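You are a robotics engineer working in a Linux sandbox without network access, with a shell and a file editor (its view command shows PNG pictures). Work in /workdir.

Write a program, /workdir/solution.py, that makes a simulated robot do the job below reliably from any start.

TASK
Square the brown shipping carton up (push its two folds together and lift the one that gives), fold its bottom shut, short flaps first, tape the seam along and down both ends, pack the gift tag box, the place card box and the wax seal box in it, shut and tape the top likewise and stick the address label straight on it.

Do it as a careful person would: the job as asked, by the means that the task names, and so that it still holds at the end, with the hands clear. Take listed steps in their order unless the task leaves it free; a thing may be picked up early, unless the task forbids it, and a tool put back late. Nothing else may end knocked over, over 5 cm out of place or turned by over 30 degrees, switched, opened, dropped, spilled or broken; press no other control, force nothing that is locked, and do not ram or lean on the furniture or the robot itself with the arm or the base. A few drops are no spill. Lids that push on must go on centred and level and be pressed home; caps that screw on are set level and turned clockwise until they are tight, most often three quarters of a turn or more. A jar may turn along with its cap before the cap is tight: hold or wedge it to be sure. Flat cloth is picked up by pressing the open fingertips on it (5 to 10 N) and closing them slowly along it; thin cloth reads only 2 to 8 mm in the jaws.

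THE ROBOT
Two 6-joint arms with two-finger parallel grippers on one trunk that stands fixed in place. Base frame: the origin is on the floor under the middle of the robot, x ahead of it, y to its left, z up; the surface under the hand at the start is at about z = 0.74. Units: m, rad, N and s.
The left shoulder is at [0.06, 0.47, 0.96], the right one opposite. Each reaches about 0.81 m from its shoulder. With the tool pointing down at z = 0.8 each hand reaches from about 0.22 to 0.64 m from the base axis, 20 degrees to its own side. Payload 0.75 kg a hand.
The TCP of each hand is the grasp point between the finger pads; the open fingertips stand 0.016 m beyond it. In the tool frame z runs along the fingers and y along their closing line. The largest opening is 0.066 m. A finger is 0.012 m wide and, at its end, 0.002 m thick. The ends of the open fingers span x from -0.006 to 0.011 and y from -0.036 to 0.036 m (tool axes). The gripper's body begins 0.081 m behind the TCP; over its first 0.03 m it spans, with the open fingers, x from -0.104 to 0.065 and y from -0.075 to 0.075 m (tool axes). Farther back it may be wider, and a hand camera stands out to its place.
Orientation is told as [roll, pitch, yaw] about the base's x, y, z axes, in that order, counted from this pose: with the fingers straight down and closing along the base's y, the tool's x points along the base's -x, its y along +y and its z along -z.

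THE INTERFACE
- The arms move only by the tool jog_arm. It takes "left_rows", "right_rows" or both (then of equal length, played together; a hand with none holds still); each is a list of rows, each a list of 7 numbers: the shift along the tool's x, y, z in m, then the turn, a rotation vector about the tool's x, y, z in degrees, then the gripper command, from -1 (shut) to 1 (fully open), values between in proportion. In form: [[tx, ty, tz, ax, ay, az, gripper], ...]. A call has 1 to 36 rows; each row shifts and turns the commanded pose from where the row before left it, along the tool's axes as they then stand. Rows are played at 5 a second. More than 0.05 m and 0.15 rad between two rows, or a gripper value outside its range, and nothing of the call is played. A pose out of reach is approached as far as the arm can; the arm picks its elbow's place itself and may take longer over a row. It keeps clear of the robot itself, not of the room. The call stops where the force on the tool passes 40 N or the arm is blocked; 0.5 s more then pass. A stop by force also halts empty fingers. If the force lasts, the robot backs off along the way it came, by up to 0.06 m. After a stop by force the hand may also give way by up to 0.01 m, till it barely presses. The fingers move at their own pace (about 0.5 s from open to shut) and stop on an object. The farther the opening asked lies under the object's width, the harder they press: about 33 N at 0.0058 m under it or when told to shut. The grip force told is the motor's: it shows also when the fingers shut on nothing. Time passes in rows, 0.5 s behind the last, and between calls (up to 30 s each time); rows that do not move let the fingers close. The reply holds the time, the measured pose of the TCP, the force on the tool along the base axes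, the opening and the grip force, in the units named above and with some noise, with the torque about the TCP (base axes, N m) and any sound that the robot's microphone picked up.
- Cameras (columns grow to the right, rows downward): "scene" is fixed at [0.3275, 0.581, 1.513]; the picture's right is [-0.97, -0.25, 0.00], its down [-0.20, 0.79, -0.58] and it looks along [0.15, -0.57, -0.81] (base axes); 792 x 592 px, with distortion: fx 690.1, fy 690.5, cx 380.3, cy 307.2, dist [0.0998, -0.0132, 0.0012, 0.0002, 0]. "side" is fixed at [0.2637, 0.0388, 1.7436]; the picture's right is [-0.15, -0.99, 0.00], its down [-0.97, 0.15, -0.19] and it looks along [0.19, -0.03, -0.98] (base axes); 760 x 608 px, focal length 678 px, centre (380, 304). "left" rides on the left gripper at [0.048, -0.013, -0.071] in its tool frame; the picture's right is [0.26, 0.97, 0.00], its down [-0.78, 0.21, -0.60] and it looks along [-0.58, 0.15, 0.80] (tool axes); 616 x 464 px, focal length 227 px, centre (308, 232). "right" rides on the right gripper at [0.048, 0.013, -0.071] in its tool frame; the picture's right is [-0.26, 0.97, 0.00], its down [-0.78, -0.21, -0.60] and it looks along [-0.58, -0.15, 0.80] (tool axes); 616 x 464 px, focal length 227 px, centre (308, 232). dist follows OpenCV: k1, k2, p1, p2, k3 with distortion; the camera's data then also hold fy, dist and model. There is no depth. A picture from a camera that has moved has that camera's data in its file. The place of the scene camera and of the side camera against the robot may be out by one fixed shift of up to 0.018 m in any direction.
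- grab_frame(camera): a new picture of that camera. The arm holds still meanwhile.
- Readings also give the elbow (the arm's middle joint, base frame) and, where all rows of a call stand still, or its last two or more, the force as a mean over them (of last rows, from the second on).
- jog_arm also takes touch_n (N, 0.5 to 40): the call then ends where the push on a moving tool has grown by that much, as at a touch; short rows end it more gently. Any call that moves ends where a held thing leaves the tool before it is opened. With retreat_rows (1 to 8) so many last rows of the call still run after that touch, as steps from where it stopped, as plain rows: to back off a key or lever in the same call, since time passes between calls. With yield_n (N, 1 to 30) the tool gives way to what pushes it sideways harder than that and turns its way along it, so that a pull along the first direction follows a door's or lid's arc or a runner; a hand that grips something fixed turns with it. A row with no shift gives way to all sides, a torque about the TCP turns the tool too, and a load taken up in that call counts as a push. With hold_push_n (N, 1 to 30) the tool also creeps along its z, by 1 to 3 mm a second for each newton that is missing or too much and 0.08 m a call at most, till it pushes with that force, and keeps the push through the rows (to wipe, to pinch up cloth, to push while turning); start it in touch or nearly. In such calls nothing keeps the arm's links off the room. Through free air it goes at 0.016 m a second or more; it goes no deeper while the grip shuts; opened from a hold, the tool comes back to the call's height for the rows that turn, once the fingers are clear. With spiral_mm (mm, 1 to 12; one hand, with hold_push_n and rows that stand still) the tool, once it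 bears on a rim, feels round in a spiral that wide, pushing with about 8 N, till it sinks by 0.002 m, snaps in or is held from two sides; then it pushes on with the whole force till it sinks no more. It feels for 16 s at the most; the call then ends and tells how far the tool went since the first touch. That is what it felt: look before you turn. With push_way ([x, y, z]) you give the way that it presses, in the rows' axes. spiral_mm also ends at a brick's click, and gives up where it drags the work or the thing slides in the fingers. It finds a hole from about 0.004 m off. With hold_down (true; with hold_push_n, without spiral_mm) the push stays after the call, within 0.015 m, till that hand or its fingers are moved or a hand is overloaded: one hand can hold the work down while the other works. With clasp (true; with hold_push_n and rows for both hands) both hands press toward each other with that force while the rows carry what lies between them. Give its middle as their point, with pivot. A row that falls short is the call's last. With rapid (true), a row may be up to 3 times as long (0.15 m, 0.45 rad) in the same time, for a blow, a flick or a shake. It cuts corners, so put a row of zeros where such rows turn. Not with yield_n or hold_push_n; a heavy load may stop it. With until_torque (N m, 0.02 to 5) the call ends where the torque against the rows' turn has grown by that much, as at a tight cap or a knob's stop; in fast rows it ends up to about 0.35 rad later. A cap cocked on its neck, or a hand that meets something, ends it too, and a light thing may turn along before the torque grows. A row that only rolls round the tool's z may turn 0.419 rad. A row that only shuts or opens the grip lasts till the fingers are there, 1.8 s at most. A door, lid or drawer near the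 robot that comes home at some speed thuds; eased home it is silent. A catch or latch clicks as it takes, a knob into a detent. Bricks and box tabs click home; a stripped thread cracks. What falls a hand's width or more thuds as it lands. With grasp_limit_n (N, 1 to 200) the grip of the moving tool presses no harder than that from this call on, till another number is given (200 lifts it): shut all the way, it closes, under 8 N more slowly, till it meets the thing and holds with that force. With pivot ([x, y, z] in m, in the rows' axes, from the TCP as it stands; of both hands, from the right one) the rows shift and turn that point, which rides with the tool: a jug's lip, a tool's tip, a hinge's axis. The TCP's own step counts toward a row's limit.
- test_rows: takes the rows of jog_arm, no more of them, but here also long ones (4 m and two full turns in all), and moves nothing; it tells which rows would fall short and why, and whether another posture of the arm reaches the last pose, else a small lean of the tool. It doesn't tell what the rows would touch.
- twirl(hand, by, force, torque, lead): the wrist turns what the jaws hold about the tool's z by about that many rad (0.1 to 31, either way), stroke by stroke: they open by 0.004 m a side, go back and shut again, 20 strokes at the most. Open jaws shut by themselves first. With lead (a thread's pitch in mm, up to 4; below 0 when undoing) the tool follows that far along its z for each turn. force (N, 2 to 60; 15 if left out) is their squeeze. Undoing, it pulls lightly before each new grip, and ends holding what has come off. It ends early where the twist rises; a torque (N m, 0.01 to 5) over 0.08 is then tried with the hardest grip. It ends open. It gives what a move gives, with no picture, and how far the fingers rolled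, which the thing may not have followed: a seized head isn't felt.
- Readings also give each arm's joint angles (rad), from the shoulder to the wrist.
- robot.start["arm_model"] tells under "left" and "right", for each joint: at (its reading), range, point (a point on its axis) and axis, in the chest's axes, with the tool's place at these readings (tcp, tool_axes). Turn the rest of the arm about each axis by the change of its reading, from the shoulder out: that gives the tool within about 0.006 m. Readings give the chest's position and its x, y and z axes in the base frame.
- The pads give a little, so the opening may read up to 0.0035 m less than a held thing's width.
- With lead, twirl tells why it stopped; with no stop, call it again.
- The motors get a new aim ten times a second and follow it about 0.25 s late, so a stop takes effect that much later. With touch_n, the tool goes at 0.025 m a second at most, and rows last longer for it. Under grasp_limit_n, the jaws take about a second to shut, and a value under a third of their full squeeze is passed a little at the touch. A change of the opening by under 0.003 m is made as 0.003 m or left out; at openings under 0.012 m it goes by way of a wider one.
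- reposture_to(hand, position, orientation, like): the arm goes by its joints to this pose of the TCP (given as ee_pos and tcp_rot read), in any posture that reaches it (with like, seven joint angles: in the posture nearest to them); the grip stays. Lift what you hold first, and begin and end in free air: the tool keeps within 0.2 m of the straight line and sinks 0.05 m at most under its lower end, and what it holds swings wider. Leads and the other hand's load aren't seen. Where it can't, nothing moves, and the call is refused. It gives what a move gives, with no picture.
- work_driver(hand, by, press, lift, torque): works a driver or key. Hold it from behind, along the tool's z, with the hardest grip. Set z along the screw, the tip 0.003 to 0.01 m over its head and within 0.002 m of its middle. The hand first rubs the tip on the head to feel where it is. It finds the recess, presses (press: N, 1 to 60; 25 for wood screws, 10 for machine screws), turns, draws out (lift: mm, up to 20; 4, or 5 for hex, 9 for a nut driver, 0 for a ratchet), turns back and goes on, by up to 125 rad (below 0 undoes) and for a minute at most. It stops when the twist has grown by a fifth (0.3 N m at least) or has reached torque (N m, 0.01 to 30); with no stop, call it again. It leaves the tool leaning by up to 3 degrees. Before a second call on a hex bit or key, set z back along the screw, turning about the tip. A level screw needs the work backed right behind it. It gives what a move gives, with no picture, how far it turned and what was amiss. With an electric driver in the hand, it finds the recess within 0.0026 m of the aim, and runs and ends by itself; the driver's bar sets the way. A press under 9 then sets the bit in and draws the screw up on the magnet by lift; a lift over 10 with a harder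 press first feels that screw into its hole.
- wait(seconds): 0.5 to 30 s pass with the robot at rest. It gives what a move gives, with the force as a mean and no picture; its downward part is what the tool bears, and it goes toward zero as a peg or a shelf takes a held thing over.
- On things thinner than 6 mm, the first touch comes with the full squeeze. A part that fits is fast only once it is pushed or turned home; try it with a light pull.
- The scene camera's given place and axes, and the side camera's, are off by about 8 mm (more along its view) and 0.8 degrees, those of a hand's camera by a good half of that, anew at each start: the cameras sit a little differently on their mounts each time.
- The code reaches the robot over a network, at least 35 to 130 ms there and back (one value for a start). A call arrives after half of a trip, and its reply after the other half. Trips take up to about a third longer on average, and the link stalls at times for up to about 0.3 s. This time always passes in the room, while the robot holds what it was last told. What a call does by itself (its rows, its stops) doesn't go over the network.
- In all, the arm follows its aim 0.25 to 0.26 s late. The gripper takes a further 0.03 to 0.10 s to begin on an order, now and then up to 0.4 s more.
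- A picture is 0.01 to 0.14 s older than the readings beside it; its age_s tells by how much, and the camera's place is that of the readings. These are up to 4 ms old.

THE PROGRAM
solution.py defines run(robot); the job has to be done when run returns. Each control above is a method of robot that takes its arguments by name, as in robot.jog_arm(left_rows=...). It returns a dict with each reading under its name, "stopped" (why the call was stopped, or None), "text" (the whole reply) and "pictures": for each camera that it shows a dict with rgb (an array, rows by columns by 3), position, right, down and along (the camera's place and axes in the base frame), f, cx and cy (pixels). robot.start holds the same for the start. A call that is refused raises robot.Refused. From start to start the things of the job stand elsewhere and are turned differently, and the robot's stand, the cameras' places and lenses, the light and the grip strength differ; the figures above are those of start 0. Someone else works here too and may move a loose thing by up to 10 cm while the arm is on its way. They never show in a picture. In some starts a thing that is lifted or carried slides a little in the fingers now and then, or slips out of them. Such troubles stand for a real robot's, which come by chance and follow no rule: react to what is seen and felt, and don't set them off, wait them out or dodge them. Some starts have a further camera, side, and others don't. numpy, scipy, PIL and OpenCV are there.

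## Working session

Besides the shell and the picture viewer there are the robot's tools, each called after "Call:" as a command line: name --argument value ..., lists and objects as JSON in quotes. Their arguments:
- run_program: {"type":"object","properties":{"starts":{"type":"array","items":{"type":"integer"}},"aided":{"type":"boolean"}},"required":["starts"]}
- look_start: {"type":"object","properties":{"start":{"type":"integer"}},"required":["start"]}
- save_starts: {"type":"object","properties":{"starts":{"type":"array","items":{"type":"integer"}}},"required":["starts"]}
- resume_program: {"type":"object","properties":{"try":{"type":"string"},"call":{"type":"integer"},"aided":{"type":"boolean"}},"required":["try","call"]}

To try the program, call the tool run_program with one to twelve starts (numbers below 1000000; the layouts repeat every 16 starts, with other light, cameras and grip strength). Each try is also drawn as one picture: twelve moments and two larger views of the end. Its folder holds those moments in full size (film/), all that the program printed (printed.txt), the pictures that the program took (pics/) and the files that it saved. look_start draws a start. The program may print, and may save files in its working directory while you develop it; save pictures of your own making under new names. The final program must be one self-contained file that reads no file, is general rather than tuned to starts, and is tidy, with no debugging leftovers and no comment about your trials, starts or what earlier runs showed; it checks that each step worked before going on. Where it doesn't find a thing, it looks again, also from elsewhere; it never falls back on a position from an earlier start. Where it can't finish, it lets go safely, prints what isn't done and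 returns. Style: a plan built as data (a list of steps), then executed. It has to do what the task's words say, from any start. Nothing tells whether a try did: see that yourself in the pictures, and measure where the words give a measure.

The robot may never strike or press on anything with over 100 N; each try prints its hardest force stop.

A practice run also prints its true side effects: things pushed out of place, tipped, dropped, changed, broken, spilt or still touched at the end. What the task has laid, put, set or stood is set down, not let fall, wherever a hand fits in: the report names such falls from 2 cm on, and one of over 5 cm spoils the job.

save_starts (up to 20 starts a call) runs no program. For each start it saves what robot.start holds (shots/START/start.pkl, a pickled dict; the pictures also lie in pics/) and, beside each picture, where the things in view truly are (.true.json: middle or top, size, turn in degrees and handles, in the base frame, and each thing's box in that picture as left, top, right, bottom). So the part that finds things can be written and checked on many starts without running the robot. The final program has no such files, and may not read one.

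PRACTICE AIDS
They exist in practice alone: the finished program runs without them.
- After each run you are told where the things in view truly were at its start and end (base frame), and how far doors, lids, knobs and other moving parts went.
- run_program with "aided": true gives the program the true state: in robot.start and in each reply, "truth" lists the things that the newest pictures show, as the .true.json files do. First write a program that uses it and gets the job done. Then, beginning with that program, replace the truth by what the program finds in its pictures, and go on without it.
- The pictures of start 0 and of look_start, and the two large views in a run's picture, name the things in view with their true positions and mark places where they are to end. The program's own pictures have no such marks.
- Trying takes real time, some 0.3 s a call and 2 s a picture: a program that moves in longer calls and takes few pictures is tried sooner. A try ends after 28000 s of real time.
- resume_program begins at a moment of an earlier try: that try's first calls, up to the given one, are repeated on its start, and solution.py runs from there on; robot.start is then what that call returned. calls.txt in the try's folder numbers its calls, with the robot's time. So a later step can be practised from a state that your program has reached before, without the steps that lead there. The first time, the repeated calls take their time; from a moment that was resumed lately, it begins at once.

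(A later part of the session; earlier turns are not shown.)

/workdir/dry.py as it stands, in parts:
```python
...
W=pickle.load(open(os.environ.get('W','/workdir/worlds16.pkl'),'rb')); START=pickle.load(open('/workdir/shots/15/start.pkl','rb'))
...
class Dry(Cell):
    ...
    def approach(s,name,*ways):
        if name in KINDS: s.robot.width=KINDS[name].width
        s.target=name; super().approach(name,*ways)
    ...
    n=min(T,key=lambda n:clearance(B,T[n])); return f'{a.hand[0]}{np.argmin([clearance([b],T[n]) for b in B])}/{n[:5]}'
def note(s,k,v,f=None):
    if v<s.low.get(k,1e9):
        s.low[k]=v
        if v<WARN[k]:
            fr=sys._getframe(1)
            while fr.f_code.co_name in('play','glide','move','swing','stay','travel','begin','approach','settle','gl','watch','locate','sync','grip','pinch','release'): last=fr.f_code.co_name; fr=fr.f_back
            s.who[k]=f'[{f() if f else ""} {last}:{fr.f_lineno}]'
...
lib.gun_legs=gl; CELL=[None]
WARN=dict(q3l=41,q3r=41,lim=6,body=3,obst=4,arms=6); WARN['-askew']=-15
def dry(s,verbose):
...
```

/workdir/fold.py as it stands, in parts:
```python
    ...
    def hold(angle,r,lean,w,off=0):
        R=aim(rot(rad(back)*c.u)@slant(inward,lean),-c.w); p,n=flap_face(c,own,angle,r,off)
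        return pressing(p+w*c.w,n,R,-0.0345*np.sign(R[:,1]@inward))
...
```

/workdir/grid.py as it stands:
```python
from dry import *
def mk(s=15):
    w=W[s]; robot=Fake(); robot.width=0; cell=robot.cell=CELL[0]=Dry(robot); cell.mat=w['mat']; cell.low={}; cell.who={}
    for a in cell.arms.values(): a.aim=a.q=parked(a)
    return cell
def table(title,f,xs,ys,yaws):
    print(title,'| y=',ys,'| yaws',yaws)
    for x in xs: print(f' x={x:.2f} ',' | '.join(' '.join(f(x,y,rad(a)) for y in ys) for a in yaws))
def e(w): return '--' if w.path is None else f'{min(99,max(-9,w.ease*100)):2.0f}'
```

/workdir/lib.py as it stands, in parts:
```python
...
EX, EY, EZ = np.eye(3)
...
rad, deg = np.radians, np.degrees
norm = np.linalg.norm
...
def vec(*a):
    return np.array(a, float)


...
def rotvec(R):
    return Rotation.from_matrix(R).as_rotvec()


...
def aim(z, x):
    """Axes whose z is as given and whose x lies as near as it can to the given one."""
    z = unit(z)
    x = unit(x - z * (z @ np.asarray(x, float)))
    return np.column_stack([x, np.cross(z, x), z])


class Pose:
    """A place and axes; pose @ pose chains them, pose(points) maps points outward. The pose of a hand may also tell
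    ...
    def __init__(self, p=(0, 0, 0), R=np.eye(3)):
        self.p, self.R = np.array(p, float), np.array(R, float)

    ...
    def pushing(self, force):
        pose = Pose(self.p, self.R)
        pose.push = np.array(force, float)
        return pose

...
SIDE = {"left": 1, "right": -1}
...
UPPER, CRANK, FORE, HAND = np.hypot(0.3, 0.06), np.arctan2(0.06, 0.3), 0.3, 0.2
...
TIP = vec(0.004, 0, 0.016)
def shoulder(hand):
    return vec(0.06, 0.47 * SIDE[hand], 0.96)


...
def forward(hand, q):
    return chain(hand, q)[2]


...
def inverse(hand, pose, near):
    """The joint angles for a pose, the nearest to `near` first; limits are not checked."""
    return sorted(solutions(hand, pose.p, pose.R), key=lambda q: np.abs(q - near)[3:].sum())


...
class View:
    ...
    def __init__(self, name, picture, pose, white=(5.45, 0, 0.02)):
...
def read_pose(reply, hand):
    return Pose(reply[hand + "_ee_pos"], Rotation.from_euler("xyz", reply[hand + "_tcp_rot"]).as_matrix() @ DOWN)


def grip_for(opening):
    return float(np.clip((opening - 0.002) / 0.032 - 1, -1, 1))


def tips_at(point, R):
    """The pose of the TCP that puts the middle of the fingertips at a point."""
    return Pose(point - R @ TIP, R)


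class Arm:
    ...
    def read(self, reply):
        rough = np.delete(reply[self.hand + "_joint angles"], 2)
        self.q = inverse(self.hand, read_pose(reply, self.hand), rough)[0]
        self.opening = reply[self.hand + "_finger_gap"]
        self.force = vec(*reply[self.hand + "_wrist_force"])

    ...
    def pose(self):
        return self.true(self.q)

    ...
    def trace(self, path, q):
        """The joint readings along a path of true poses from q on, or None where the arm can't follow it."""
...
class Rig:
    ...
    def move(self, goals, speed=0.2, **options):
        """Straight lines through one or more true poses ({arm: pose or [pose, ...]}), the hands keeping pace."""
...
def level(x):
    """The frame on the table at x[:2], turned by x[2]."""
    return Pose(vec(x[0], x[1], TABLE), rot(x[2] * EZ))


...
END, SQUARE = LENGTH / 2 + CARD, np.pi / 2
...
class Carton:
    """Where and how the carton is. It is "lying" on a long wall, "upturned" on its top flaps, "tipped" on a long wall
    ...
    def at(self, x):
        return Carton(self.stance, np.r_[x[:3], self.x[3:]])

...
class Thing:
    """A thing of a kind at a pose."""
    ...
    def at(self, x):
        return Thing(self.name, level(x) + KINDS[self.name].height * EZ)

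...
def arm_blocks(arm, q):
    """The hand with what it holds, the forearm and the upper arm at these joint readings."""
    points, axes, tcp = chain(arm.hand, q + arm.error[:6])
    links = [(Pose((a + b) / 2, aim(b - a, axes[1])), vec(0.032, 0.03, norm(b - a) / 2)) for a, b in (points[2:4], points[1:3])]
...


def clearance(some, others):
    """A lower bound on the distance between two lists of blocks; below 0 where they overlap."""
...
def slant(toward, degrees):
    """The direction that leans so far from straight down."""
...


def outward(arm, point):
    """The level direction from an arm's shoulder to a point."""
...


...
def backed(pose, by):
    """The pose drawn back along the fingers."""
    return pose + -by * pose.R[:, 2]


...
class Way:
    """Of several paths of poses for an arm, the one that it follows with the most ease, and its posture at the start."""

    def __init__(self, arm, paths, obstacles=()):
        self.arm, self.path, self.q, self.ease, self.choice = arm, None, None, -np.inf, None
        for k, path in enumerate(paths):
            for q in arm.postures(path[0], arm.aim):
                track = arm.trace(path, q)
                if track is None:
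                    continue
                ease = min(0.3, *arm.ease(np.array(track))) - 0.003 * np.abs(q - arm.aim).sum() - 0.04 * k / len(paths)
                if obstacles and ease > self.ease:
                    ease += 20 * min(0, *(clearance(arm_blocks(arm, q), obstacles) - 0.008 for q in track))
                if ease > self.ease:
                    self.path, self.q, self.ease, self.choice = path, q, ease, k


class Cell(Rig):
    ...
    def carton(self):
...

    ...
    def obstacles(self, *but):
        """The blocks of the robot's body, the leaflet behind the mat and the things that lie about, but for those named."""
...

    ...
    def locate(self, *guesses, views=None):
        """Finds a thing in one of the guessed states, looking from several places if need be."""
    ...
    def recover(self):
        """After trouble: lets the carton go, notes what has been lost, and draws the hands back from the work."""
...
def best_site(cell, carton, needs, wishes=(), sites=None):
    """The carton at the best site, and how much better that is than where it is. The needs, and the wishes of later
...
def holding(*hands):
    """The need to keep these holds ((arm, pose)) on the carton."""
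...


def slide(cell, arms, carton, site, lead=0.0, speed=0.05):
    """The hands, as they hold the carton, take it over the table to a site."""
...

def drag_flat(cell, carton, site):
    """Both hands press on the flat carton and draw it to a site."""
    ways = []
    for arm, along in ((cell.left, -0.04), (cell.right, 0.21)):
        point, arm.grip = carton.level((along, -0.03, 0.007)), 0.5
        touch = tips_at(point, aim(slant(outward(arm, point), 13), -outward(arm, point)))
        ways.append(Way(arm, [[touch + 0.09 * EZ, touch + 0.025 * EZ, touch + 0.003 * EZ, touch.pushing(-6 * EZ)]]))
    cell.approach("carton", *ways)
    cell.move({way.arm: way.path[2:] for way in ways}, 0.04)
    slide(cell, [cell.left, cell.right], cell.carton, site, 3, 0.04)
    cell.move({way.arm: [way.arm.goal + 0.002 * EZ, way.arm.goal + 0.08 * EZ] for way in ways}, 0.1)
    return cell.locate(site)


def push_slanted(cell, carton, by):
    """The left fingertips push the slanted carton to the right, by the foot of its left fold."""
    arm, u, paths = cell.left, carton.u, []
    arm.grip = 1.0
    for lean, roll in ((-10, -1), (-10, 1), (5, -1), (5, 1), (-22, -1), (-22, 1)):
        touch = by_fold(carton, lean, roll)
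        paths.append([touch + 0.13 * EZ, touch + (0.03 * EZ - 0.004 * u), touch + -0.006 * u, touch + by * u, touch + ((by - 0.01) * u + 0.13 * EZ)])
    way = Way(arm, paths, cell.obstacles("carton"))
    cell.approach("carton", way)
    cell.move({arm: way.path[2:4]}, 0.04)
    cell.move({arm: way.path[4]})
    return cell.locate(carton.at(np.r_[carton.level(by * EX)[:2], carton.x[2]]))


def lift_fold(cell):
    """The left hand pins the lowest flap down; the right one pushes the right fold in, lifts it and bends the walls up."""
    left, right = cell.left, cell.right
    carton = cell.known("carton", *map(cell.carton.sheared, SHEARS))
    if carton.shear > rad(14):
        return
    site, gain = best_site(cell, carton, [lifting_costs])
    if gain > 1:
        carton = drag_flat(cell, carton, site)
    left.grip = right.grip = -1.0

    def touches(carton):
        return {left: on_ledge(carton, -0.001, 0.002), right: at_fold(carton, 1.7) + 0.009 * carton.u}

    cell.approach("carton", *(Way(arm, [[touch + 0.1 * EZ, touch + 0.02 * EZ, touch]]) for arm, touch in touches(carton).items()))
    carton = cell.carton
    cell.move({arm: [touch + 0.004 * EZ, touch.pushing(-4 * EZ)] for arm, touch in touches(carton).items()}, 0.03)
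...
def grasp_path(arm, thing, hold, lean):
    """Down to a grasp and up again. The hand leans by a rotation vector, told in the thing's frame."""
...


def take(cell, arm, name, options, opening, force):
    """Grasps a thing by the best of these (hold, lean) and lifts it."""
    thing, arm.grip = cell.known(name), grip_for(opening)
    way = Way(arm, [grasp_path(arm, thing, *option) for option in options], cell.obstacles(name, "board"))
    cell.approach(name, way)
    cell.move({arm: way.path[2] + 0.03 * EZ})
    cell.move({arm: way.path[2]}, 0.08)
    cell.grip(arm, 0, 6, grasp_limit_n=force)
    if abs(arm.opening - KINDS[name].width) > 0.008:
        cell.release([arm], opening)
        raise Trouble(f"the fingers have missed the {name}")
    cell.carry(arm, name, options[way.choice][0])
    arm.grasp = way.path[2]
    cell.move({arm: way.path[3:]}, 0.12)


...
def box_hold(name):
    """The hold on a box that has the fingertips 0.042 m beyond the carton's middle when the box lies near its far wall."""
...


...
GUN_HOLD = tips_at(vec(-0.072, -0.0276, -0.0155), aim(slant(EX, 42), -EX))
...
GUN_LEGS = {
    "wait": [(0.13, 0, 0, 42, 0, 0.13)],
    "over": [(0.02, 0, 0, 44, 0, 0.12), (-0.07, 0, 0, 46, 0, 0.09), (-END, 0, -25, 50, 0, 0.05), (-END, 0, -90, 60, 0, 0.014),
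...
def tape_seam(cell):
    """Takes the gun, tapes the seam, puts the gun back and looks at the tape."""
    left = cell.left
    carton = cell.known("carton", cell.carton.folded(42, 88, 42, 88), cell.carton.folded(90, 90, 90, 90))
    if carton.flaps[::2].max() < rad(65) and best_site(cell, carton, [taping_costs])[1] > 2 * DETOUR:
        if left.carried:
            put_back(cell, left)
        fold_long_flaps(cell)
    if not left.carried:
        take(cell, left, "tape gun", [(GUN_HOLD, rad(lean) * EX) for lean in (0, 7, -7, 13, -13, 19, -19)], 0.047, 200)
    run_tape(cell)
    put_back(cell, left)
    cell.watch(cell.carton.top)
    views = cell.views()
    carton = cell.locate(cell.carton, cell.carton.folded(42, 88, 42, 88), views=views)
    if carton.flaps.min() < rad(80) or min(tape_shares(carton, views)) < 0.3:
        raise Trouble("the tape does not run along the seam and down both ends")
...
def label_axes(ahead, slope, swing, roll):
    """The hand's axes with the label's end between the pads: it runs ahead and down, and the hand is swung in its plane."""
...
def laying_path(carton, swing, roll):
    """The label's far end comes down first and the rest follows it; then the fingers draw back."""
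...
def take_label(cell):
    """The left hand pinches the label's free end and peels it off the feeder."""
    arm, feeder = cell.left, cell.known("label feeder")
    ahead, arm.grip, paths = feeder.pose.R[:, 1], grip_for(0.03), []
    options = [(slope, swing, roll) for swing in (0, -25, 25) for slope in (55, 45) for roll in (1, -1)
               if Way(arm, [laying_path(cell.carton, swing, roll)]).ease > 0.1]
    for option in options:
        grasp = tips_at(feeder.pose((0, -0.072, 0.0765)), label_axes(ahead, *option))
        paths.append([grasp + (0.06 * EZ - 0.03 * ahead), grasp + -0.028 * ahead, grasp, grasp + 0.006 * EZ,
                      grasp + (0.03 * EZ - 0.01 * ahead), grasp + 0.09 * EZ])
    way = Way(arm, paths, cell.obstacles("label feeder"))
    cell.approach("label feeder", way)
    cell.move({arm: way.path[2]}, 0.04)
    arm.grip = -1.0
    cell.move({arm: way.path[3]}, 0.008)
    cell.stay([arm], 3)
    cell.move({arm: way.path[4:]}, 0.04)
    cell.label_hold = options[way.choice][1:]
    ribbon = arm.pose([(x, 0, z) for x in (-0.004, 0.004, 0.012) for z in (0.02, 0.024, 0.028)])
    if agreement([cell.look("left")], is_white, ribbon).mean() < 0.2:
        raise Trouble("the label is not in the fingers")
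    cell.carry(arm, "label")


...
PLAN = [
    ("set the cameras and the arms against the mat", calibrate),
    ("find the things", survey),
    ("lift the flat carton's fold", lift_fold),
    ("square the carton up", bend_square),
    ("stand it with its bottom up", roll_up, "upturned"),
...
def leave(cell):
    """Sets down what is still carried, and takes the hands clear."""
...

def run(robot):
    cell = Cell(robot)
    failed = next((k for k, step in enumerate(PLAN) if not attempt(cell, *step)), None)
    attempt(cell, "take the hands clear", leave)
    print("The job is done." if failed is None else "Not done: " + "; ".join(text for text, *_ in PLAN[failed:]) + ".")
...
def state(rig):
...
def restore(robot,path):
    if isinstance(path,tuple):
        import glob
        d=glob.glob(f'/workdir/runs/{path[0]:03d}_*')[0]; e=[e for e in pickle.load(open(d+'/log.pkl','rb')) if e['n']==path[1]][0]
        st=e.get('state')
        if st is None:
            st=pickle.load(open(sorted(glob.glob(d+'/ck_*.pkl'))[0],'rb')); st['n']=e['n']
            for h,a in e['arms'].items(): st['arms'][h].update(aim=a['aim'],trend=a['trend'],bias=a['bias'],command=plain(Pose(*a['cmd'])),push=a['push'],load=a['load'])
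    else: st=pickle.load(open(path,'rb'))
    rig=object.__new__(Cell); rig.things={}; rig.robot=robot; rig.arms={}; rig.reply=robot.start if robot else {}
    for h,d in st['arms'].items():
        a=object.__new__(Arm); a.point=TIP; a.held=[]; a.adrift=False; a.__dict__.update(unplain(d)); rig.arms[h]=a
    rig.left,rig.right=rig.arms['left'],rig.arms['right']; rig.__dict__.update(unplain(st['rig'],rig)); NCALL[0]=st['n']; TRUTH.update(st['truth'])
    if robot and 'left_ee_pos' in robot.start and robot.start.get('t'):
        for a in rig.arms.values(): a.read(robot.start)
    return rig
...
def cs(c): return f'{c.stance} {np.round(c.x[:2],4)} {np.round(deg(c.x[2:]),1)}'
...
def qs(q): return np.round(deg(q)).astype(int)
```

```bash
cd /workdir && cat > t.py <<'E'
from grid import *
cell=mk(1); g=Thing('tape gun').at(W[1]['tape gun']); L=cell.left
for lx in (0,7,13,19,25,-7,-13,-19,-25):
    out=[]
    for ly in (0,-10,10):
        P=grasp_path(L,g,GUN_HOLD,rad(vec(lx,ly,0)))
        out.append(' '.join(f'{norm(backed(p,HAND).p-shoulder("left")):.3f}' for p in P))
    print(lx,' | '.join(out))
E
python3 t.py
```

```text
0 0.603 0.627 0.629 0.627 0.585 | 0.609 0.637 0.640 0.637 0.588 | 0.597 0.619 0.619 0.619 0.581
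7 0.584 0.608 0.610 0.608 0.567 | 0.592 0.620 0.623 0.620 0.572 | 0.577 0.598 0.598 0.598 0.562
13 0.568 0.593 0.594 0.593 0.551 | 0.577 0.605 0.609 0.605 0.557 | 0.559 0.581 0.581 0.581 0.544
19 0.552 0.577 0.579 0.577 0.535 | 0.563 0.592 0.596 0.592 0.543 | 0.542 0.564 0.565 0.564 0.527
25 0.537 0.563 0.565 0.563 0.519 | 0.549 0.579 0.583 0.579 0.528 | 0.525 0.548 0.549 0.548 0.510
-7 0.621 0.646 0.648 0.646 0.603 | 0.626 0.654 0.657 0.654 0.605 | 0.617 0.639 0.639 0.639 0.601
-13 0.637 0.662 0.664 0.662 0.618 | 0.640 0.669 0.672 0.669 0.619 | 0.634 0.657 0.657 0.657 0.617
-19 0.652 0.678 0.680 0.678 0.632 | 0.654 0.683 0.686 0.683 0.632 | 0.650 0.674 0.674 0.674 0.632
-25 0.666 0.693 0.696 0.693 0.646 | 0.667 0.697 0.701 0.697 0.644 | 0.666 0.690 0.691 0.690 0.647
```

```bash
cd /workdir && cat > t.py <<'E'
from grid import *
cell=mk(1); g=Thing('tape gun').at(W[1]['tape gun']); L=cell.left
for lx in (0,7,13,19,25):
    P=grasp_path(L,g,GUN_HOLD,rad(vec(lx,0,0)))
    print(lx,[qs(inverse('left',p,vec(0,0,0,0,1,0))[0]) for p in P[::2]])
E
python3 t.py
```

```text
0 [array([ -19,   66,   23,   41,  104, -103]), array([ -18,   83,   11,   40,   99, -106]), array([ -19,   50,   42,   40,  102, -106])]
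7 [array([ -19,   56,   42,   41,   92, -115]), array([ -19,   83,   11,   42,   94, -112]), array([ -20,   44,   53,   41,   93, -115])]
13 [array([ -20,   51,   52,   44,   85, -123]), array([ -19,   72,   34,   44,   82, -124]), array([ -21,   40,   61,   43,   87, -122])]
19 [array([ -20,   48,   60,   47,   78, -130]), array([ -20,   67,   45,   48,   75, -134]), array([ -21,   37,   67,   46,   81, -129])]
25 [array([ -21,   45,   67,   50,   73, -139]), array([ -20,   64,   54,   52,   69, -143]), array([ -22,   34,   74,   50,   76, -136])]
```

```bash
cd /workdir && cat > ed.py <<'E'
def sub(f,a,b):
    f='/workdir/src/'+f+'.py'; s=open(f).read(); assert s.count(a)==1,(f,a,s.count(a)); open(f,'w').write(s.replace(a,b))
def between(f,a,b,new):
    f='/workdir/src/'+f+'.py'; s=open(f).read(); i=s.index(a); j=s.index(b,i) if b else len(s); open(f,'w').write(s[:i]+new+s[j:])
E
python3 - <<'E'
from ed import *
sub('f_cell','def __init__(self, arm, paths, obstacles=()):','def __init__(self, arm, paths, obstacles=(), enough=0.3):')
sub('f_cell','ease = min(0.3, *arm.ease','ease = min(enough, *arm.ease')
sub('j_pack','cell.obstacles(name, "board"))','cell.obstacles(name, "board"), 0.17)')
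sub('l_tape','''take(cell, left, "tape gun", [(GUN_HOLD, rad(lean) * EX) for lean in (0, 7, -7, 13, -13, 19, -19)], 0.047, 200)''',
'''leans = (0, 0), (6, 0), (-6, 0), (6, 6), (-12, 0), (12, 8), (18, 10)
        take(cell, left, "tape gun", [(GUN_HOLD, rad(vec(*lean, 0))) for lean in leans], 0.047, 200)''')
sub('l_tape','"wait": [(0.13, 0, 0, 42, 0, 0.13)]','"wait": [(0.16, 0, 0, 42, 0, 0.15)]')
sub('m_label','for swing in (0, -25, 25) for slope','for swing in (0, -25, 25, -45, 45) for slope')
between('h_square','def drag_flat','def push_slanted','''def on_flat(carton, arm):
    """The open fingertips on the flat carton, near the fold on the hand's side."""
    point = carton.level((0.085 - 0.125 * arm.side, -0.03, 0.007))
    return tips_at(point, aim(slant(outward(arm, point), 13), -outward(arm, point)))


def drag_flat(cell, carton, site):
    """Both hands press on the flat carton and draw it to a site."""
    ways = []
    for arm in (cell.left, cell.right):
        touch, arm.grip = on_flat(carton, arm), 0.5
        ways.append(Way(arm, [[touch + 0.09 * EZ, touch + 0.025 * EZ, touch + 0.003 * EZ, touch.pushing(-6 * EZ)]]))
    cell.approach("carton", *ways)
    cell.move({way.arm: way.path[2:] for way in ways}, 0.04)
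    slide(cell, [cell.left, cell.right], cell.carton, site, 3, 0.04)
    cell.move({way.arm: [way.arm.goal + 0.002 * EZ, way.arm.goal + 0.08 * EZ] for way in ways}, 0.1)
    return cell.locate(site)


''')
sub('h_square','''    site, gain = best_site(cell, carton, [lifting_costs])
    if gain > 1:
''','''    site, gain = best_site(cell, carton, [lifting_costs, holding(*((arm, on_flat(carton, arm)) for arm in (left, right)))])
    if gain > 1:
''')
sub('z_dev','''def run(robot):''','''def runplan(cell,first=0,last=99,tries=2):
    for k,(text,step,*args) in enumerate(PLAN):
        if not first<=k<=last: continue
        print(f'--- {k} {text} [call {NCALL[0]} t={cell.reply.get("t")}]'); pickle.dump(state(cell),open(f'ck_{k}.pkl','wb'))
        for n in range(tries):
            try: step(cell,*args); break
            except (Trouble,cell.robot.Refused) as e:
                import traceback; print(f'[{NCALL[0]}] TROUBLE {e} @'+'<'.join(f'{f.name}:{f.lineno}' for f in traceback.extract_tb(sys.exc_info()[2])[:0:-1][:4]))
                if n==tries-1: return False
                with suppress(Trouble,cell.robot.Refused): cell.recover()
    print(f'--- end [call {NCALL[0]} t={cell.reply.get("t")}]'); pickle.dump(state(cell),open(f'ck_end.pkl','wb'))
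    if last>=99: leave(cell)
    return True
def brief(t): return cs(t) if isinstance(t,Carton) else f'{t.name} {np.round(t.pose.p,4)} {deg(t.x[2]):.1f}'
def logged(owner,name,f):
    g=getattr(owner,name) if owner else globals()[name]
    def h(*a,**k):
        r=g(*a,**k); print(f'[{NCALL[0]}]   {name}',f(r,*a)); return r
    setattr(owner,name,h) if owner else globals().__setitem__(name,h)
def trace_on():
    logged(Cell,'spot',lambda r,c,v,g,*a: f'{brief(r[0])} s={r[1]:.2f} d={np.round((r[0].x[:2]-g[0].x[:2])*1e3)}')
    logged(Cell,'check_hold',lambda r,c,a: f'{np.round(a.hold.p,4)} {np.round(deg(rotvec(a.hold.R@(GUN_HOLD if a.carried=="tape gun" else box_hold(a.carried)).R.T)),1)} gap {a.opening}')
    logged(None,'best_site',lambda r,*a: f'{np.round(r[0].x[:2],3)} {deg(r[0].x[2]):.0f} gain {r[1]:.1f}')
    logged(None,'tape_shares',lambda r,*a: np.round(r,2)); logged(None,'seen_inside',lambda r,*a: r)
    logged(None,'gun_legs',lambda r,*a: f'askew {r[1]:.1f}')
def run(robot):''')
sub('z_dev','a.adrift=False; a.__dict__','a.adrift=a.pinching=False; a.carried=a.grasp=None; a.hold=Pose(); a.__dict__')
sub('z_dev','rig.things={}; rig.robot','rig.things={}; rig.doubted=set(); rig.robot')
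E
sed -i "s/WARN=dict(q3l=41,q3r=41,lim=6,body=3,obst=4,arms=6)/WARN=dict(q3l=41,q3r=41,lim=6,body=3,obst=4,arms=0)/; s/def note(s,k,v,f=None):/def note(s,k,v,f=None):\n    if k=='obst' and v<4 and f and f().startswith('l9\/tape'): return/" dry.py
./mk && time OMP_NUM_THREADS=1 python3 dry.py 1 4 6 8 12 13 2>&1 | cut -c1-900
```

```text
#1 t=610 p=181 cpu=13 3:bend_squar(0.52,0.12,-104)+push0.08  | 4:roll_up(0.46,0.11,-90)  | 6:fold_long_(0.47,0.05,-80)+slide  | 7:tape_seam q3r=38[ approach:1890] | 9:roll_up(0.47,-0.03,-65)  | 13:fold_short(0.46,0.08,-95)+slide  | 14:fold_long_(0.46,0.02,-85)+slide 
#4 t=579 p=173 cpu=18 2:lift_fold(0.48,0.15,-100)+slide  | 4:roll_up(0.41,0.04,-80) q3l=36[ move:1472] | 9:roll_up(0.35,0.01,-90)  | 14:fold_long_(0.42,-0.00,-90)+slide  | 16:stick_labe body=-22[ approach:1978]
#6 t=573 p=173 cpu=19 2:lift_fold(0.47,-0.02,-90)+slide  | 4:roll_up(0.38,0.01,-85)  | 9:roll_up(0.36,-0.03,-95)  | 14:fold_long_(0.43,-0.00,-90)+slide  | 16:stick_labe body=-11[ approach:1978]
#8 t=577 p=173 cpu=19 2:lift_fold(0.47,-0.03,-90)+slide  | 4:roll_up(0.37,0.01,-85)  | 9:roll_up(0.36,-0.10,-55)  | 14:fold_long_(0.43,-0.00,-90)+slide  | 16:stick_labe body=-14[ approach:1978]
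#12 t=564 p=173 cpu=18 2:lift_fold(0.50,0.07,-85)+slide  | 4:roll_up(0.42,0.04,-80)  | 9:roll_up(0.39,-0.02,-90)  | 14:fold_long_(0.43,0.01,-85)+slide  | 16:stick_labe body=-27[ approach:1978]
#13 t=561 p=165 cpu=15 2:lift_fold obst=-1[r7/place move:1379] | 4:roll_up(0.41,0.04,-80)  | 9:roll_up(0.36,-0.00,-90)  | 14:fold_long_(0.42,-0.00,-90)+slide 
real	0m52.480s
user	1m41.042s
sys	0m0.729s
```

```bash
cd /workdir && sed -n '1976,1979p' lib.py && cat > t.py <<'E'
from grid import *
for s in (4,12,8):
    cell=mk(s); F=Thing('label feeder').at(W[s]['label feeder']); arm=cell.left; ahead=F.pose.R[:,1]; arm.grip=grip_for(0.03); C=Carton('upright',np.r_[.42,0,rad(-88),SQUARE]); cell.things={}
    print(s)
    for swing in (0,-25,25,-45,45,-60,60):
        out=[]
        for slope in (55,45,35):
          for roll in (1,-1):
            grasp = tips_at(F.pose((0, -0.072, 0.0765)), label_axes(ahead, slope,swing,roll))
            P=[grasp + (0.06 * EZ - 0.03 * ahead), grasp + -0.028 * ahead, grasp,grasp + (0.03 * EZ - 0.01 * ahead), grasp + 0.09 * EZ]
            w=Way(arm,[P]); c='---' if w.path is None else f'{1e3*min(clearance(arm_blocks(arm,q),cell.obstacles()) for q in arm.trace(P,w.q)):3.0f}'
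            out.append(f'{e(w)}/{c}'+(f'(lay {e(Way(arm, [laying_path(C, swing, roll)]))})' if slope==55 else ''))
        print(f'  {swing:4d}',' | '.join(out))
E
python3 t.py
```

```text
                      grasp + (0.03 * EZ - 0.01 * ahead), grasp + 0.09 * EZ])
    way = Way(arm, paths, cell.obstacles("label feeder"))
    cell.approach("label feeder", way)
    cell.move({arm: way.path[2]}, 0.04)
4
     0 --/---(lay 29) | --/---(lay 28) | --/--- | --/--- | --/--- | --/---
   -25 14/-40(lay 15) | 17/-38(lay 15) | 16/-24 | 19/-22 | 21/ -7 | 24/ -4
    25 --/---(lay 29) | --/---(lay 28) |  8/-22 |  4/-24 | 14/ -4 | 11/ -7
   -45 28/-46(lay 28) | 29/-46(lay 28) | 28/-36 | 29/-36 | 28/-26 | 29/-26
    45 27/-39(lay 13) | 24/-39(lay 13) | 28/-27 | 27/-27 | 29/-15 | 28/-15
   -60 28/-44(lay 28) | 29/-46(lay 29) | 28/-36 | 29/-36 | 28/-26 | 29/-26
    60 28/-35(lay --) | 28/-30(lay --) | 29/-26 | 28/-26 | 29/-15 | 27/-15
12
     0 --/---(lay 29) | --/---(lay 28) | --/--- | --/--- | --/--- | --/---
   -25  8/-40(lay 15) | 11/-38(lay 15) |  9/-24 | 13/-22 | 15/-13 | 18/-13
    25  7/-38(lay 29) |  5/-40(lay 28) | 10/-22 |  6/-24 | 15/ -4 | 12/ -7
   -45 28/-57(lay 28) | 29/-54(lay 28) | 28/-44 | 29/-41 | 28/-30 | 29/-26
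    45 28/-41(lay 13) | 27/-41(lay 13) | 29/-27 | 27/-27 | 29/-15 | 28/-15
   -60 28/-71(lay 28) | 29/-67(lay 29) | 28/-61 | 29/-57 | 28/-50 | 29/-45
    60 29/-30(lay --) | 28/-25(lay --) | 29/-26 | 28/-25 | 29/-14 | 27/-14
8
     0 24/-26(lay 29) | 26/-26(lay 28) | 27/-14 | 28/-14 | 28/ -4 | 29/ -4
   -25 28/-40(lay 15) | 29/-38(lay 15) | 28/-24 | 29/-24 | 28/-16 | 29/-17
    25  6/-38(lay 29) |  6/-39(lay 28) | 11/-22 | 12/-24 | 21/ -4 | 20/ -7
   -45 28/-57(lay 28) | 29/-54(lay 28) | 28/-44 | 29/-41 | 28/-30 | 29/-26
    45 14/-40(lay 13) | 12/-40(lay 13) | 20/-26 | 19/-26 | 28/-13 | 26/-13
   -60 28/-71(lay 28) | 29/-67(lay 29) | 19/-61 | 29/-57 | 13/-50 | 29/-45
    60 28/-27(lay --) | 27/-21(lay --) | 29/-25 | 28/-22 | 29/-13 | 28/-13
```

```bash
cd /workdir && python3 - <<'E'
from ed import *
sub('m_label','for swing in (0, -25, 25, -45, 45) for slope in (55, 45) for roll','for slope in (55, 45, 35, 27) for swing in (0, 25, -25) for roll')
sub('m_label','way = Way(arm, paths, cell.obstacles("label feeder"))','way = Way(arm, paths, cell.obstacles("label feeder"), 0.15)')
E
cat > e.py <<'E'
def main(cell):
    trace_on(); runplan(cell,tries=1)
E
./mk e.py && OMP_NUM_THREADS=1 python3 dry.py 4 12 | cut -c1-400
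```

```text
#4 t=579 p=173 cpu=16 2:lift_fold(0.48,0.15,-100)+slide  | 4:roll_up(0.41,0.04,-80) q3l=36[ move:1472] | 9:roll_up(0.35,0.01,-90)  | 14:fold_long_(0.42,-0.00,-90)+slide 
#12 t=564 p=173 cpu=17 2:lift_fold(0.50,0.07,-85)+slide  | 4:roll_up(0.42,0.04,-80)  | 9:roll_up(0.39,-0.02,-90)  | 14:fold_long_(0.43,0.01,-85)+slide 
```

Call:
run_program --starts '[15,3]' --aided true

```text
start 15: the program ran to its end; ended at 94 s after 73 calls; force stops 1, the hardest at 44 N; side effects: order label feed is still touched; picture: runs/069_start15/film.png
truly, at the start (base frame, m): brown shipping carton middle [0.482, 0.034, 0.742], turned -87.0 degrees; gift tag box middle [0.605, -0.354, 0.764], turned -165.0 degrees; brown shipping carton inside top [0.443, 0.032, 0.818], turned -87.0 degrees; place card box middle [0.462, -0.381, 0.763], turned -165.0 degrees; wax seal box middle [0.513, -0.29, 0.766], turned -165.0 degrees; address label middle [0.383, 0.266, 0.815], turned -103.0 degrees; brown shipping carton left bottom flap middle [0.401, 0.06, 0.748], turned to 0.0 degrees (shut 90.0, open 0.0); brown shipping carton front bottom flap middle [0.399, 0.029, 0.742], turned to 0.0 degrees (shut 90.0, open 0.0); brown shipping carton left wall middle [0.481, 0.064, 0.748], turned to 2.0 degrees (shut 90.0, open 0.0); label feeder middle [0.427, 0.256, 0.777], turned -103.0 degrees; brown shipping carton back bottom flap middle [0.406, -0.12, 0.751], turned to 0.0 degrees (shut 90.0, open 0.0); brown shipping carton left top flap middle [0.561, 0.068, 0.748], turned to 0.0 degrees (shut 90.0, open 0.0); brown shipping carton front top flap middle [0.566, 0.038, 0.742], turned to 0.0 degrees (shut 90.0, open 0.0); brown shipping carton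 back wall middle [0.49, -0.116, 0.751], turned to 178.0 degrees (shut 90.0, open 0.0); brown shipping carton back top flap middle [0.574, -0.112, 0.751], turned to 0.0 degrees (shut 90.0, open 0.0); red tape gun middle [0.58, 0.33, 0.769], turned -90.0 degrees
truly, at the end (base frame, m): brown shipping carton middle [0.468, 0.064, 0.742], turned -74.0 degrees; gift tag box middle [0.605, -0.354, 0.764], turned -165.0 degrees; brown shipping carton inside top [0.43, 0.053, 0.819], turned -74.0 degrees; place card box middle [0.462, -0.381, 0.763], turned -165.0 degrees; wax seal box middle [0.513, -0.29, 0.766], turned -165.0 degrees; address label middle [0.383, 0.266, 0.815], turned -103.0 degrees; brown shipping carton left wall middle [0.455, 0.109, 0.791], turned to 38.0 degrees (shut 90.0, open 0.0); label feeder middle [0.427, 0.256, 0.777], turned -103.0 degrees; brown shipping carton left top flap middle [0.532, 0.131, 0.791], turned to 1.5 degrees (shut 90.0, open 0.0); brown shipping carton left bottom flap middle [0.378, 0.087, 0.791], turned to 0.4 degrees (shut 90.0, open 0.0); brown shipping carton front top flap middle [0.548, 0.088, 0.742], turned to 0.6 degrees (shut 90.0, open 0.0); brown shipping carton front bottom flap middle [0.388, 0.04, 0.742], turned to -0.0 degrees (shut 90.0, open 0.0); red tape gun middle [0.58, 0.338, 0.769], turned -100.0 degrees; brown shipping carton back wall middle [0.502, -0.049, 0.838], turned to 142.0 degrees (shut 90.0, open 0.0); brown shipping carton back top flap middle [0.582, -0.025, 0.838], turned to 0.0 degrees (shut 90.0, open 0.0); brown shipping carton back bottom flap middle [0.421, -0.073, 0.838], turned to 0.4 degrees (shut 90.0, open 0.0)
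truly, parts that move: brown shipping carton left bottom flap turns from 90 (shut) to 0 (open) degrees: 0 at the start, 0 to 0.4 on the way, 0.4 at the end; brown shipping carton front bottom flap turns from 90 (shut) to 0 (open) degrees: 0 at the start, 0 to 0.5 on the way, -0 at the end; brown shipping carton left wall turns from 90 (shut) to 0 (open) degrees: 2 at the start, 2 to 95.1 on the way, 38 at the end; brown shipping carton back bottom flap turns from 90 (shut) to 0 (open) degrees: 0 at the start, 0 to 0.5 on the way, 0.4 at the end; brown shipping carton left top flap turns from 90 (shut) to 0 (open) degrees: 0 at the start, 0 to 1.5 on the way, 1.5 at the end; brown shipping carton front top flap turns from 90 (shut) to 0 (open) degrees: 0 at the start, 0 to 0.6 on the way, 0.6 at the end; brown shipping carton back wall turns from 90 (shut) to 0 (open) degrees: 178 at the start, 84.9 to 178 on the way, 142 at the end; brown shipping carton back top flap turns from 90 (shut) to 0 (open) degrees: 0 at the start, 0 to 0 on the way, 0 at the end

start 3: the program ran to its end; ended at 207 s after 143 calls; force stops 0; side effects: order back bottom is still touched; order front bottom is still touched; order right bottom is still touched; picture: runs/069_start3/film.png
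truly, at the start (base frame, m): gift tag box middle [0.426, -0.323, 0.764], turned 15.0 degrees; brown shipping carton inside top [0.402, 0.038, 0.818], turned -81.0 degrees; place card box middle [0.569, -0.295, 0.763], turned 15.0 degrees; wax seal box middle [0.519, -0.386, 0.766], turned 15.0 degrees; address label middle [0.328, 0.32, 0.815], turned -80.0 degrees; brown shipping carton left bottom flap middle [0.358, 0.061, 0.748], turned to 0.0 degrees (shut 90.0, open 0.0); brown shipping carton front bottom flap middle [0.359, 0.03, 0.742], turned to 0.0 degrees (shut 90.0, open 0.0); brown shipping carton left wall middle [0.437, 0.074, 0.748], turned to 2.0 degrees (shut 90.0, open 0.0); label feeder middle [0.372, 0.328, 0.777], turned -80.0 degrees; brown shipping carton left top flap middle [0.516, 0.086, 0.748], turned to 0.0 degrees (shut 90.0, open 0.0); brown shipping carton front top flap middle [0.524, 0.057, 0.742], turned to 0.0 degrees (shut 90.0, open 0.0); brown shipping carton back bottom flap middle [0.383, -0.118, 0.751], turned to 0.0 degrees (shut 90.0, open 0.0); brown shipping carton back wall middle [0.465, -0.104, 0.751], turned to 178.0 degrees (shut 90.0, open 0.0); brown shipping carton right bottom flap middle [0.391, -0.147, 0.744], turned to -0.0 degrees (shut 90.0, open 0.0); brown shipping carton right wall middle [0.47, -0.134, 0.744], turned to 2.0 degrees (shut 90.0, open 0.0); brown shipping carton back top flap middle [0.548, -0.091, 0.751], turned to 0.0 degrees (shut 90.0, open 0.0)
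truly, at the end (base frame, m): brown shipping carton middle [0.315, 0.022, 0.861], turned -75.0 degrees; gift tag box middle [0.426, -0.323, 0.764], turned 15.0 degrees; brown shipping carton inside top [0.389, 0.042, 0.901], turned -75.0 degrees; place card box middle [0.569, -0.295, 0.763], turned 15.0 degrees; wax seal box middle [0.519, -0.386, 0.766], turned 15.0 degrees; address label middle [0.328, 0.32, 0.815], turned -80.0 degrees; brown shipping carton right bottom flap middle [0.407, -0.024, 0.904], turned to 88.8 degrees (shut 90.0, open 0.0); brown shipping carton left bottom flap middle [0.371, 0.108, 0.904], turned to 88.8 degrees (shut 90.0, open 0.0); brown shipping carton right wall middle [0.417, -0.061, 0.861], turned to 89.9 degrees (shut 90.0, open 0.0); brown shipping carton left wall middle [0.361, 0.145, 0.861], turned to 89.9 degrees (shut 90.0, open 0.0); brown shipping carton back bottom flap middle [0.432, 0.054, 0.928], turned to 57.2 degrees (shut 90.0, open 0.0); brown shipping carton front bottom flap middle [0.351, 0.031, 0.916], turned to 76.7 degrees (shut 90.0, open 0.0); brown shipping carton back wall middle [0.463, 0.062, 0.861], turned to 90.1 degrees (shut 90.0, open 0.0); brown shipping carton right top flap middle [0.417, -0.061, 0.782], turned to -0.0 degrees (shut 90.0, open 0.0); brown shipping carton front top flap middle [0.315, 0.022, 0.778], turned to 0.3 degrees (shut 90.0, open 0.0); brown shipping carton back top flap middle [0.462, 0.062, 0.778], turned to 1.3 degrees (shut 90.0, open 0.0)
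truly, parts that move: brown shipping carton left bottom flap turns from 90 (shut) to 0 (open) degrees: 0 at the start, 0 to 101 on the way, 88.8 at the end; brown shipping carton front bottom flap turns from 90 (shut) to 0 (open) degrees: 0 at the start, 0 to 76.7 on the way, 76.7 at the end; brown shipping carton left wall turns from 90 (shut) to 0 (open) degrees: 2 at the start, 2 to 135 on the way, 89.9 at the end; brown shipping carton left top flap turns from 90 (shut) to 0 (open) degrees: 0 at the start, 0 to 0 on the way, 0 at the end; brown shipping carton front top flap turns from 90 (shut) to 0 (open) degrees: 0 at the start, 0 to 2 on the way, 0.3 at the end; brown shipping carton back bottom flap turns from 90 (shut) to 0 (open) degrees: 0 at the start, -0.5 to 57.2 on the way, 57.2 at the end; brown shipping carton back wall turns from 90 (shut) to 0 (open) degrees: 178 at the start, 45 to 178 on the way, 90.1 at the end; brown shipping carton right bottom flap turns from 90 (shut) to 0 (open) degrees: -0 at the start, -0 to 99.8 on the way, 88.8 at the end
```

```bash
cd /workdir && W=230 ./last 2
```

```text
## runs/069_start15
--- 0 set the cameras and the arms against the mat [call 0 t=0.0]
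--- 1 find the things [call 26 t=31.2]
[31]   spot tape gun [0.5953 0.2942 0.7674] -90.2 s=0.80 d=[ 75. 314.]
[31]   spot label feeder [0.4316 0.2566 0.7395] -102.6 s=0.70 d=[-88. 277.]
[31]   spot gift tag box [ 0.6109 -0.355   0.7628] 15.0 s=0.88 d=[  91. -335.]
[31]   spot place card box [ 0.4675 -0.3819  0.7628] 14.9 s=0.87 d=[ -53. -362.]
[31]   spot wax seal box [ 0.518  -0.2905  0.7662] 15.1 s=0.81 d=[  -2. -270.]
[31]   spot lying [0.4874 0.0324] [-87.    1.6   1.7  -1.7  -0.4   0. ] s=0.78 d=[-33.  52.]
--- 2 lift the flat carton's fold [call 31 t=33.6]
[31]   best_site [0.465 0.052] -80 gain 2.5
[38]   spot lying [0.4872 0.0342] [-87.2   2.2   2.6  -5.8  -0.9  -0.3] s=0.77 d=[-0.  2.]
[46]   spot lying [0.4655 0.0515] [-77.3   2.2   0.5  -4.6   1.   -2. ] s=0.78 d=[ 0. -0.]
[53]   spot lying [0.4653 0.052 ] [-77.3   2.4   0.4  -6.1   0.6  -3.7] s=0.75 d=[-0.  0.]
[62]   spot lying [0.4731 0.0584] [-76.2  27.9   0.2  -5.8  -1.5  -4.9] s=0.66 d=[8. 6.]
[71]   spot lying [0.4732 0.0643] [-73.4  37.2   0.6  -0.4  -1.4  -2.9] s=0.81 d=[ 8. 12.]
--- 3 square the carton up [call 71 t=87.3]
[71]   best_site [0.482 0.036] -73 gain 2.0
[73] STOP stopped in row 3 (left hand): the force on the tool passed its limit at 44 N (the readings are from after the 
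[73] TROUBLE a move was cut short: stopped in row 3 (left hand): the force on the tool passed its limit at 44 N (the readings are from after the stop); the commanded pose is now the measured one @play:524<glide:534<move:548<begin:
## runs/069_start3
--- 0 set the cameras and the arms against the mat [call 0 t=0.0]
--- 1 find the things [call 26 t=31.3]
[31]   spot tape gun [0.5942 0.4087 0.7708] -90.3 s=0.77 d=[ 74. 313.]
[31]   spot label feeder [0.3773 0.3432 0.7404] -80.1 s=0.66 d=[-143.  247.]
[31]   spot gift tag box [ 0.4314 -0.3069  0.7642] 14.8 s=0.81 d=[ -89. -403.]
[31]   spot place card box [ 0.5746 -0.2792  0.7624] 14.9 s=0.66 d=[  55. -375.]
[31]   spot wax seal box [ 0.5236 -0.3705  0.766 ] 14.9 s=0.78 d=[   4. -466.]
[31]   spot lying [0.4464 0.0598] [-80.6   2.1   3.5  -2.8  -0.5  -3.5] s=0.72 d=[-74. -36.]
--- 2 lift the flat carton's fold [call 31 t=33.9]
[31]   best_site [0.465 0.094] -85 gain 2.0
[38]   spot lying [0.4464 0.0603] [-80.7   1.9   1.9  -5.    2.5  -3.8] s=0.70 d=[-0.  0.]
[46]   spot lying [0.4675 0.0947] [-83.8   1.7   1.4  -5.    1.1  -5.6] s=0.82 d=[2. 1.]
[53]   spot lying [0.4671 0.0957] [-84.    2.3  -0.3  -7.9   2.1  -3. ] s=0.86 d=[-0.  1.]
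[62]   spot lying [0.4692 0.097 ] [-83.3  30.4   0.4  -7.6   2.7   0.3] s=0.69 d=[2. 1.]
[71]   spot lying [0.4702 0.0955] [-83.1  43.    0.4   0.9   5.5  -1.7] s=0.82 d=[ 3. -0.]
--- 3 square the carton up [call 71 t=88.5]
[71]   best_site [0.47  0.096] -83 gain 0.0
[78]   spot lying [0.4694 0.0959] [-83.1  43.6   0.1   3.2   1.    0.6] s=0.62 d=[-1.  0.]
[88]   spot lying [0.4708 0.0982] [-82.2  91.5   0.7  -1.4  -1.    1.4] s=0.85 d=[1. 2.]
--- 4 stand it with its bottom up [call 88 t=123.0]
[88]   best_site [0.395 0.052] -75 gain 284.5
[95]   spot lying [0.4707 0.0981] [-82.3  91.6   0.8  -1.3   0.9   1.9] s=0.80 d=[-0. -0.]
[105]   spot upturned [0.3968 0.0591] [-75.1  87.7  -0.7  -0.    1.8   2. ] s=0.80 d=[2. 7.]
--- 5 fold the bottom's short flaps [call 105 t=146.9]
[112]   spot upturned [0.3961 0.059 ] [-75.   87.6  -0.1  -0.    1.4   1.9] s=0.72 d=[-1. -0.]
[120]   spot upturned [0.3938 0.0574] [-75.3  88.7  -1.1  55.4   1.5  56.1] s=0.80 d=[-2. -2.]
--- 6 fold the bottom's long flaps [call 120 t=164.6]
[127]   spot upturned [0.3929 0.0572] [-74.7  88.6  -0.4  55.4   0.7  55.5] s=0.74 d=[-1. -0.]
[143] STOP stopped in row 24 (left hand): the arm was blocked; the commanded pose is now the measured one
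[143] TROUBLE a move was cut short: stopped in row 24 (left hand): the arm was blocked; the commanded pose is now the measured one @play:524<glide:534<move:548<turn_long_flap:1750
```

```bash
cd /workdir && ls runs/069_start3 runs/069_start3/film && cat > lg.py <<'E'
# lg.py run start first last: per-call state from the log
import sys,glob; from lib import *
d=glob.glob(f'/workdir/runs/{int(sys.argv[1]):03d}_start{sys.argv[2]}')[0]; L=pickle.load(open(d+'/log.pkl','rb'))
for e in L:
    if int(sys.argv[3])<=e['n']<=int(sys.argv[4]) and e['name']!='grab_frame':
        r=e['rep']; out=[]
        for h in (sys.argv[5:] or e['hands'] or SIDE):
            a=e['arms'][h]; q=inverse(h,read_pose(r,h),np.delete(r[h+'_joint angles'],2))[0]; P=forward(h,q+a['err'][:6])+a['err'][6:9]; G=forward(h,a['aim']+a['err'][:6])+a['err'][6:9]
            out.append(f"{h[0]} {np.round(P(TIP),3)} e{np.round((P(TIP)-G(TIP))*1e3).astype(int)} r{np.round(deg(rotvec(P.R@G.R.T))).astype(int)} q{qs(q)} F{np.round(r[h+'_wrist_force']).astype(int)} g{r[h+'_finger_gap']*1e3:.1f}")
        print(e['n'],e['name'][:4],r['t'],' | '.join(out),r.get('heard',''))
E
python3 lg.py 69 3 128 143
```

```text
runs/069_start3:
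calls.txt
ck_0.pkl
ck_1.pkl
ck_2.pkl
ck_3.pkl
ck_4.pkl
ck_5.pkl
ck_6.pkl
film
film.png
im
log.pkl
out.txt
pics
printed.txt
solution.py

runs/069_start3/film:
00_0s.png
01_15s.png
02_31s.png
03_57s.png
04_69s.png
05_86s.png
06_96s.png
07_123s.png
08_132s.png
09_162s.png
10_181s.png
11_207s.png
128 jog_ 174.0 l [0.435 0.074 0.912] e[ 1  1 -2] r[0 0 0] q[44 24 87 12 43 55] F[0 0 6] g65.9 | r [ 0.391 -0.002  0.904] e[ 2  0 -2] r[0 0 0] q[ 44  31  81  37  54 -84] F[-6 -6  4] g0.0 
129 jog_ 176.6 l [0.437 0.07  0.895] e[ 1  1 -6] r[0 0 0] q[49 39 61 -4 74 65] F[-7  8  0] g65.5 
130 jog_ 178.4 r [ 0.405 -0.06   0.973] e[ 0  0 -3] r[0 0 0] q[ 37  22  82  35  64 -84] F[ 8  6 -3] g0.0 
131 jog_ 181.0 r [ 0.35  -0.075  1.   ] e[ 1 -1 -4] r[0 0 0] q[  32   12  107   70   63 -114] F[-1 -1  2] g28.9 
132 jog_ 181.8 r [ 0.35  -0.075  0.971] e[ 1 -1 -3] r[0 0 0] q[  32   15  109   72   62 -119] F[2 0 2] g28.9 
133 jog_ 182.6 r [ 0.35  -0.074  0.973] e[ 1  0 -1] r[0 0 0] q[  32   15  110   72   61 -119] F[ 7  6 -3] g28.9 
134 jog_ 183.8 r [ 0.337 -0.034  0.957] e[-1  0  2] r[0 0 1] q[  38   19  107   76   58 -120] F[-5 -6  1] g28.9 
135 jog_ 185.2 r [ 0.338 -0.034  0.957] e[0 1 2] r[0 0 0] q[  38   19  107   76   57 -120] F[-3 -4  1] g2.3 
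136 jog_ 190.7 r [ 0.384 -0.022  0.921] e[0 0 4] r[ 1 -1  0] q[ 32  53  69  77  93 -46] F[-8 -4 10] g2.3 
137 jog_ 192.7 l [0.408 0.099 0.999] e[-2 -1 -1] r[0 0 0] q[49 27 61 -4 86 64] F[ 1 -1 -4] g65.9 
138 jog_ 197.5 l [0.435 0.186 1.006] e[-1 -2  2] r[0 0 0] q[ 18   5 115 -95 -47  68] F[ 8 -4 -3] g28.9 
139 jog_ 198.3 l [0.434 0.187 0.973] e[-2 -1 -1] r[0 0 0] q[ 18   9 118 -90 -46  60] F[0 1 4] g28.9 
140 jog_ 199.1 l [0.435 0.188 0.972] e[-1 -1 -2] r[0 0 0] q[ 18   9 119 -89 -45  59] F[1 1 2] g28.9 
141 jog_ 200.3 l [0.446 0.148 0.955] e[ 0 -1  0] r[0 0 0] q[ 23  15 114 -85 -42  58] F[-6  4  1] g28.9 
142 jog_ 201.7 l [0.448 0.148 0.955] e[ 1 -1  0] r[0 0 0] q[ 23  15 114 -85 -41  58] F[-4  4  2] g2.3 
143 jog_ 207.3 l [0.41  0.142 0.934] e[ 8  5 17] r[-13  13   3] q[ 40  19 137  -5 -60 -59] F[-1  3  1] g5.5 
```

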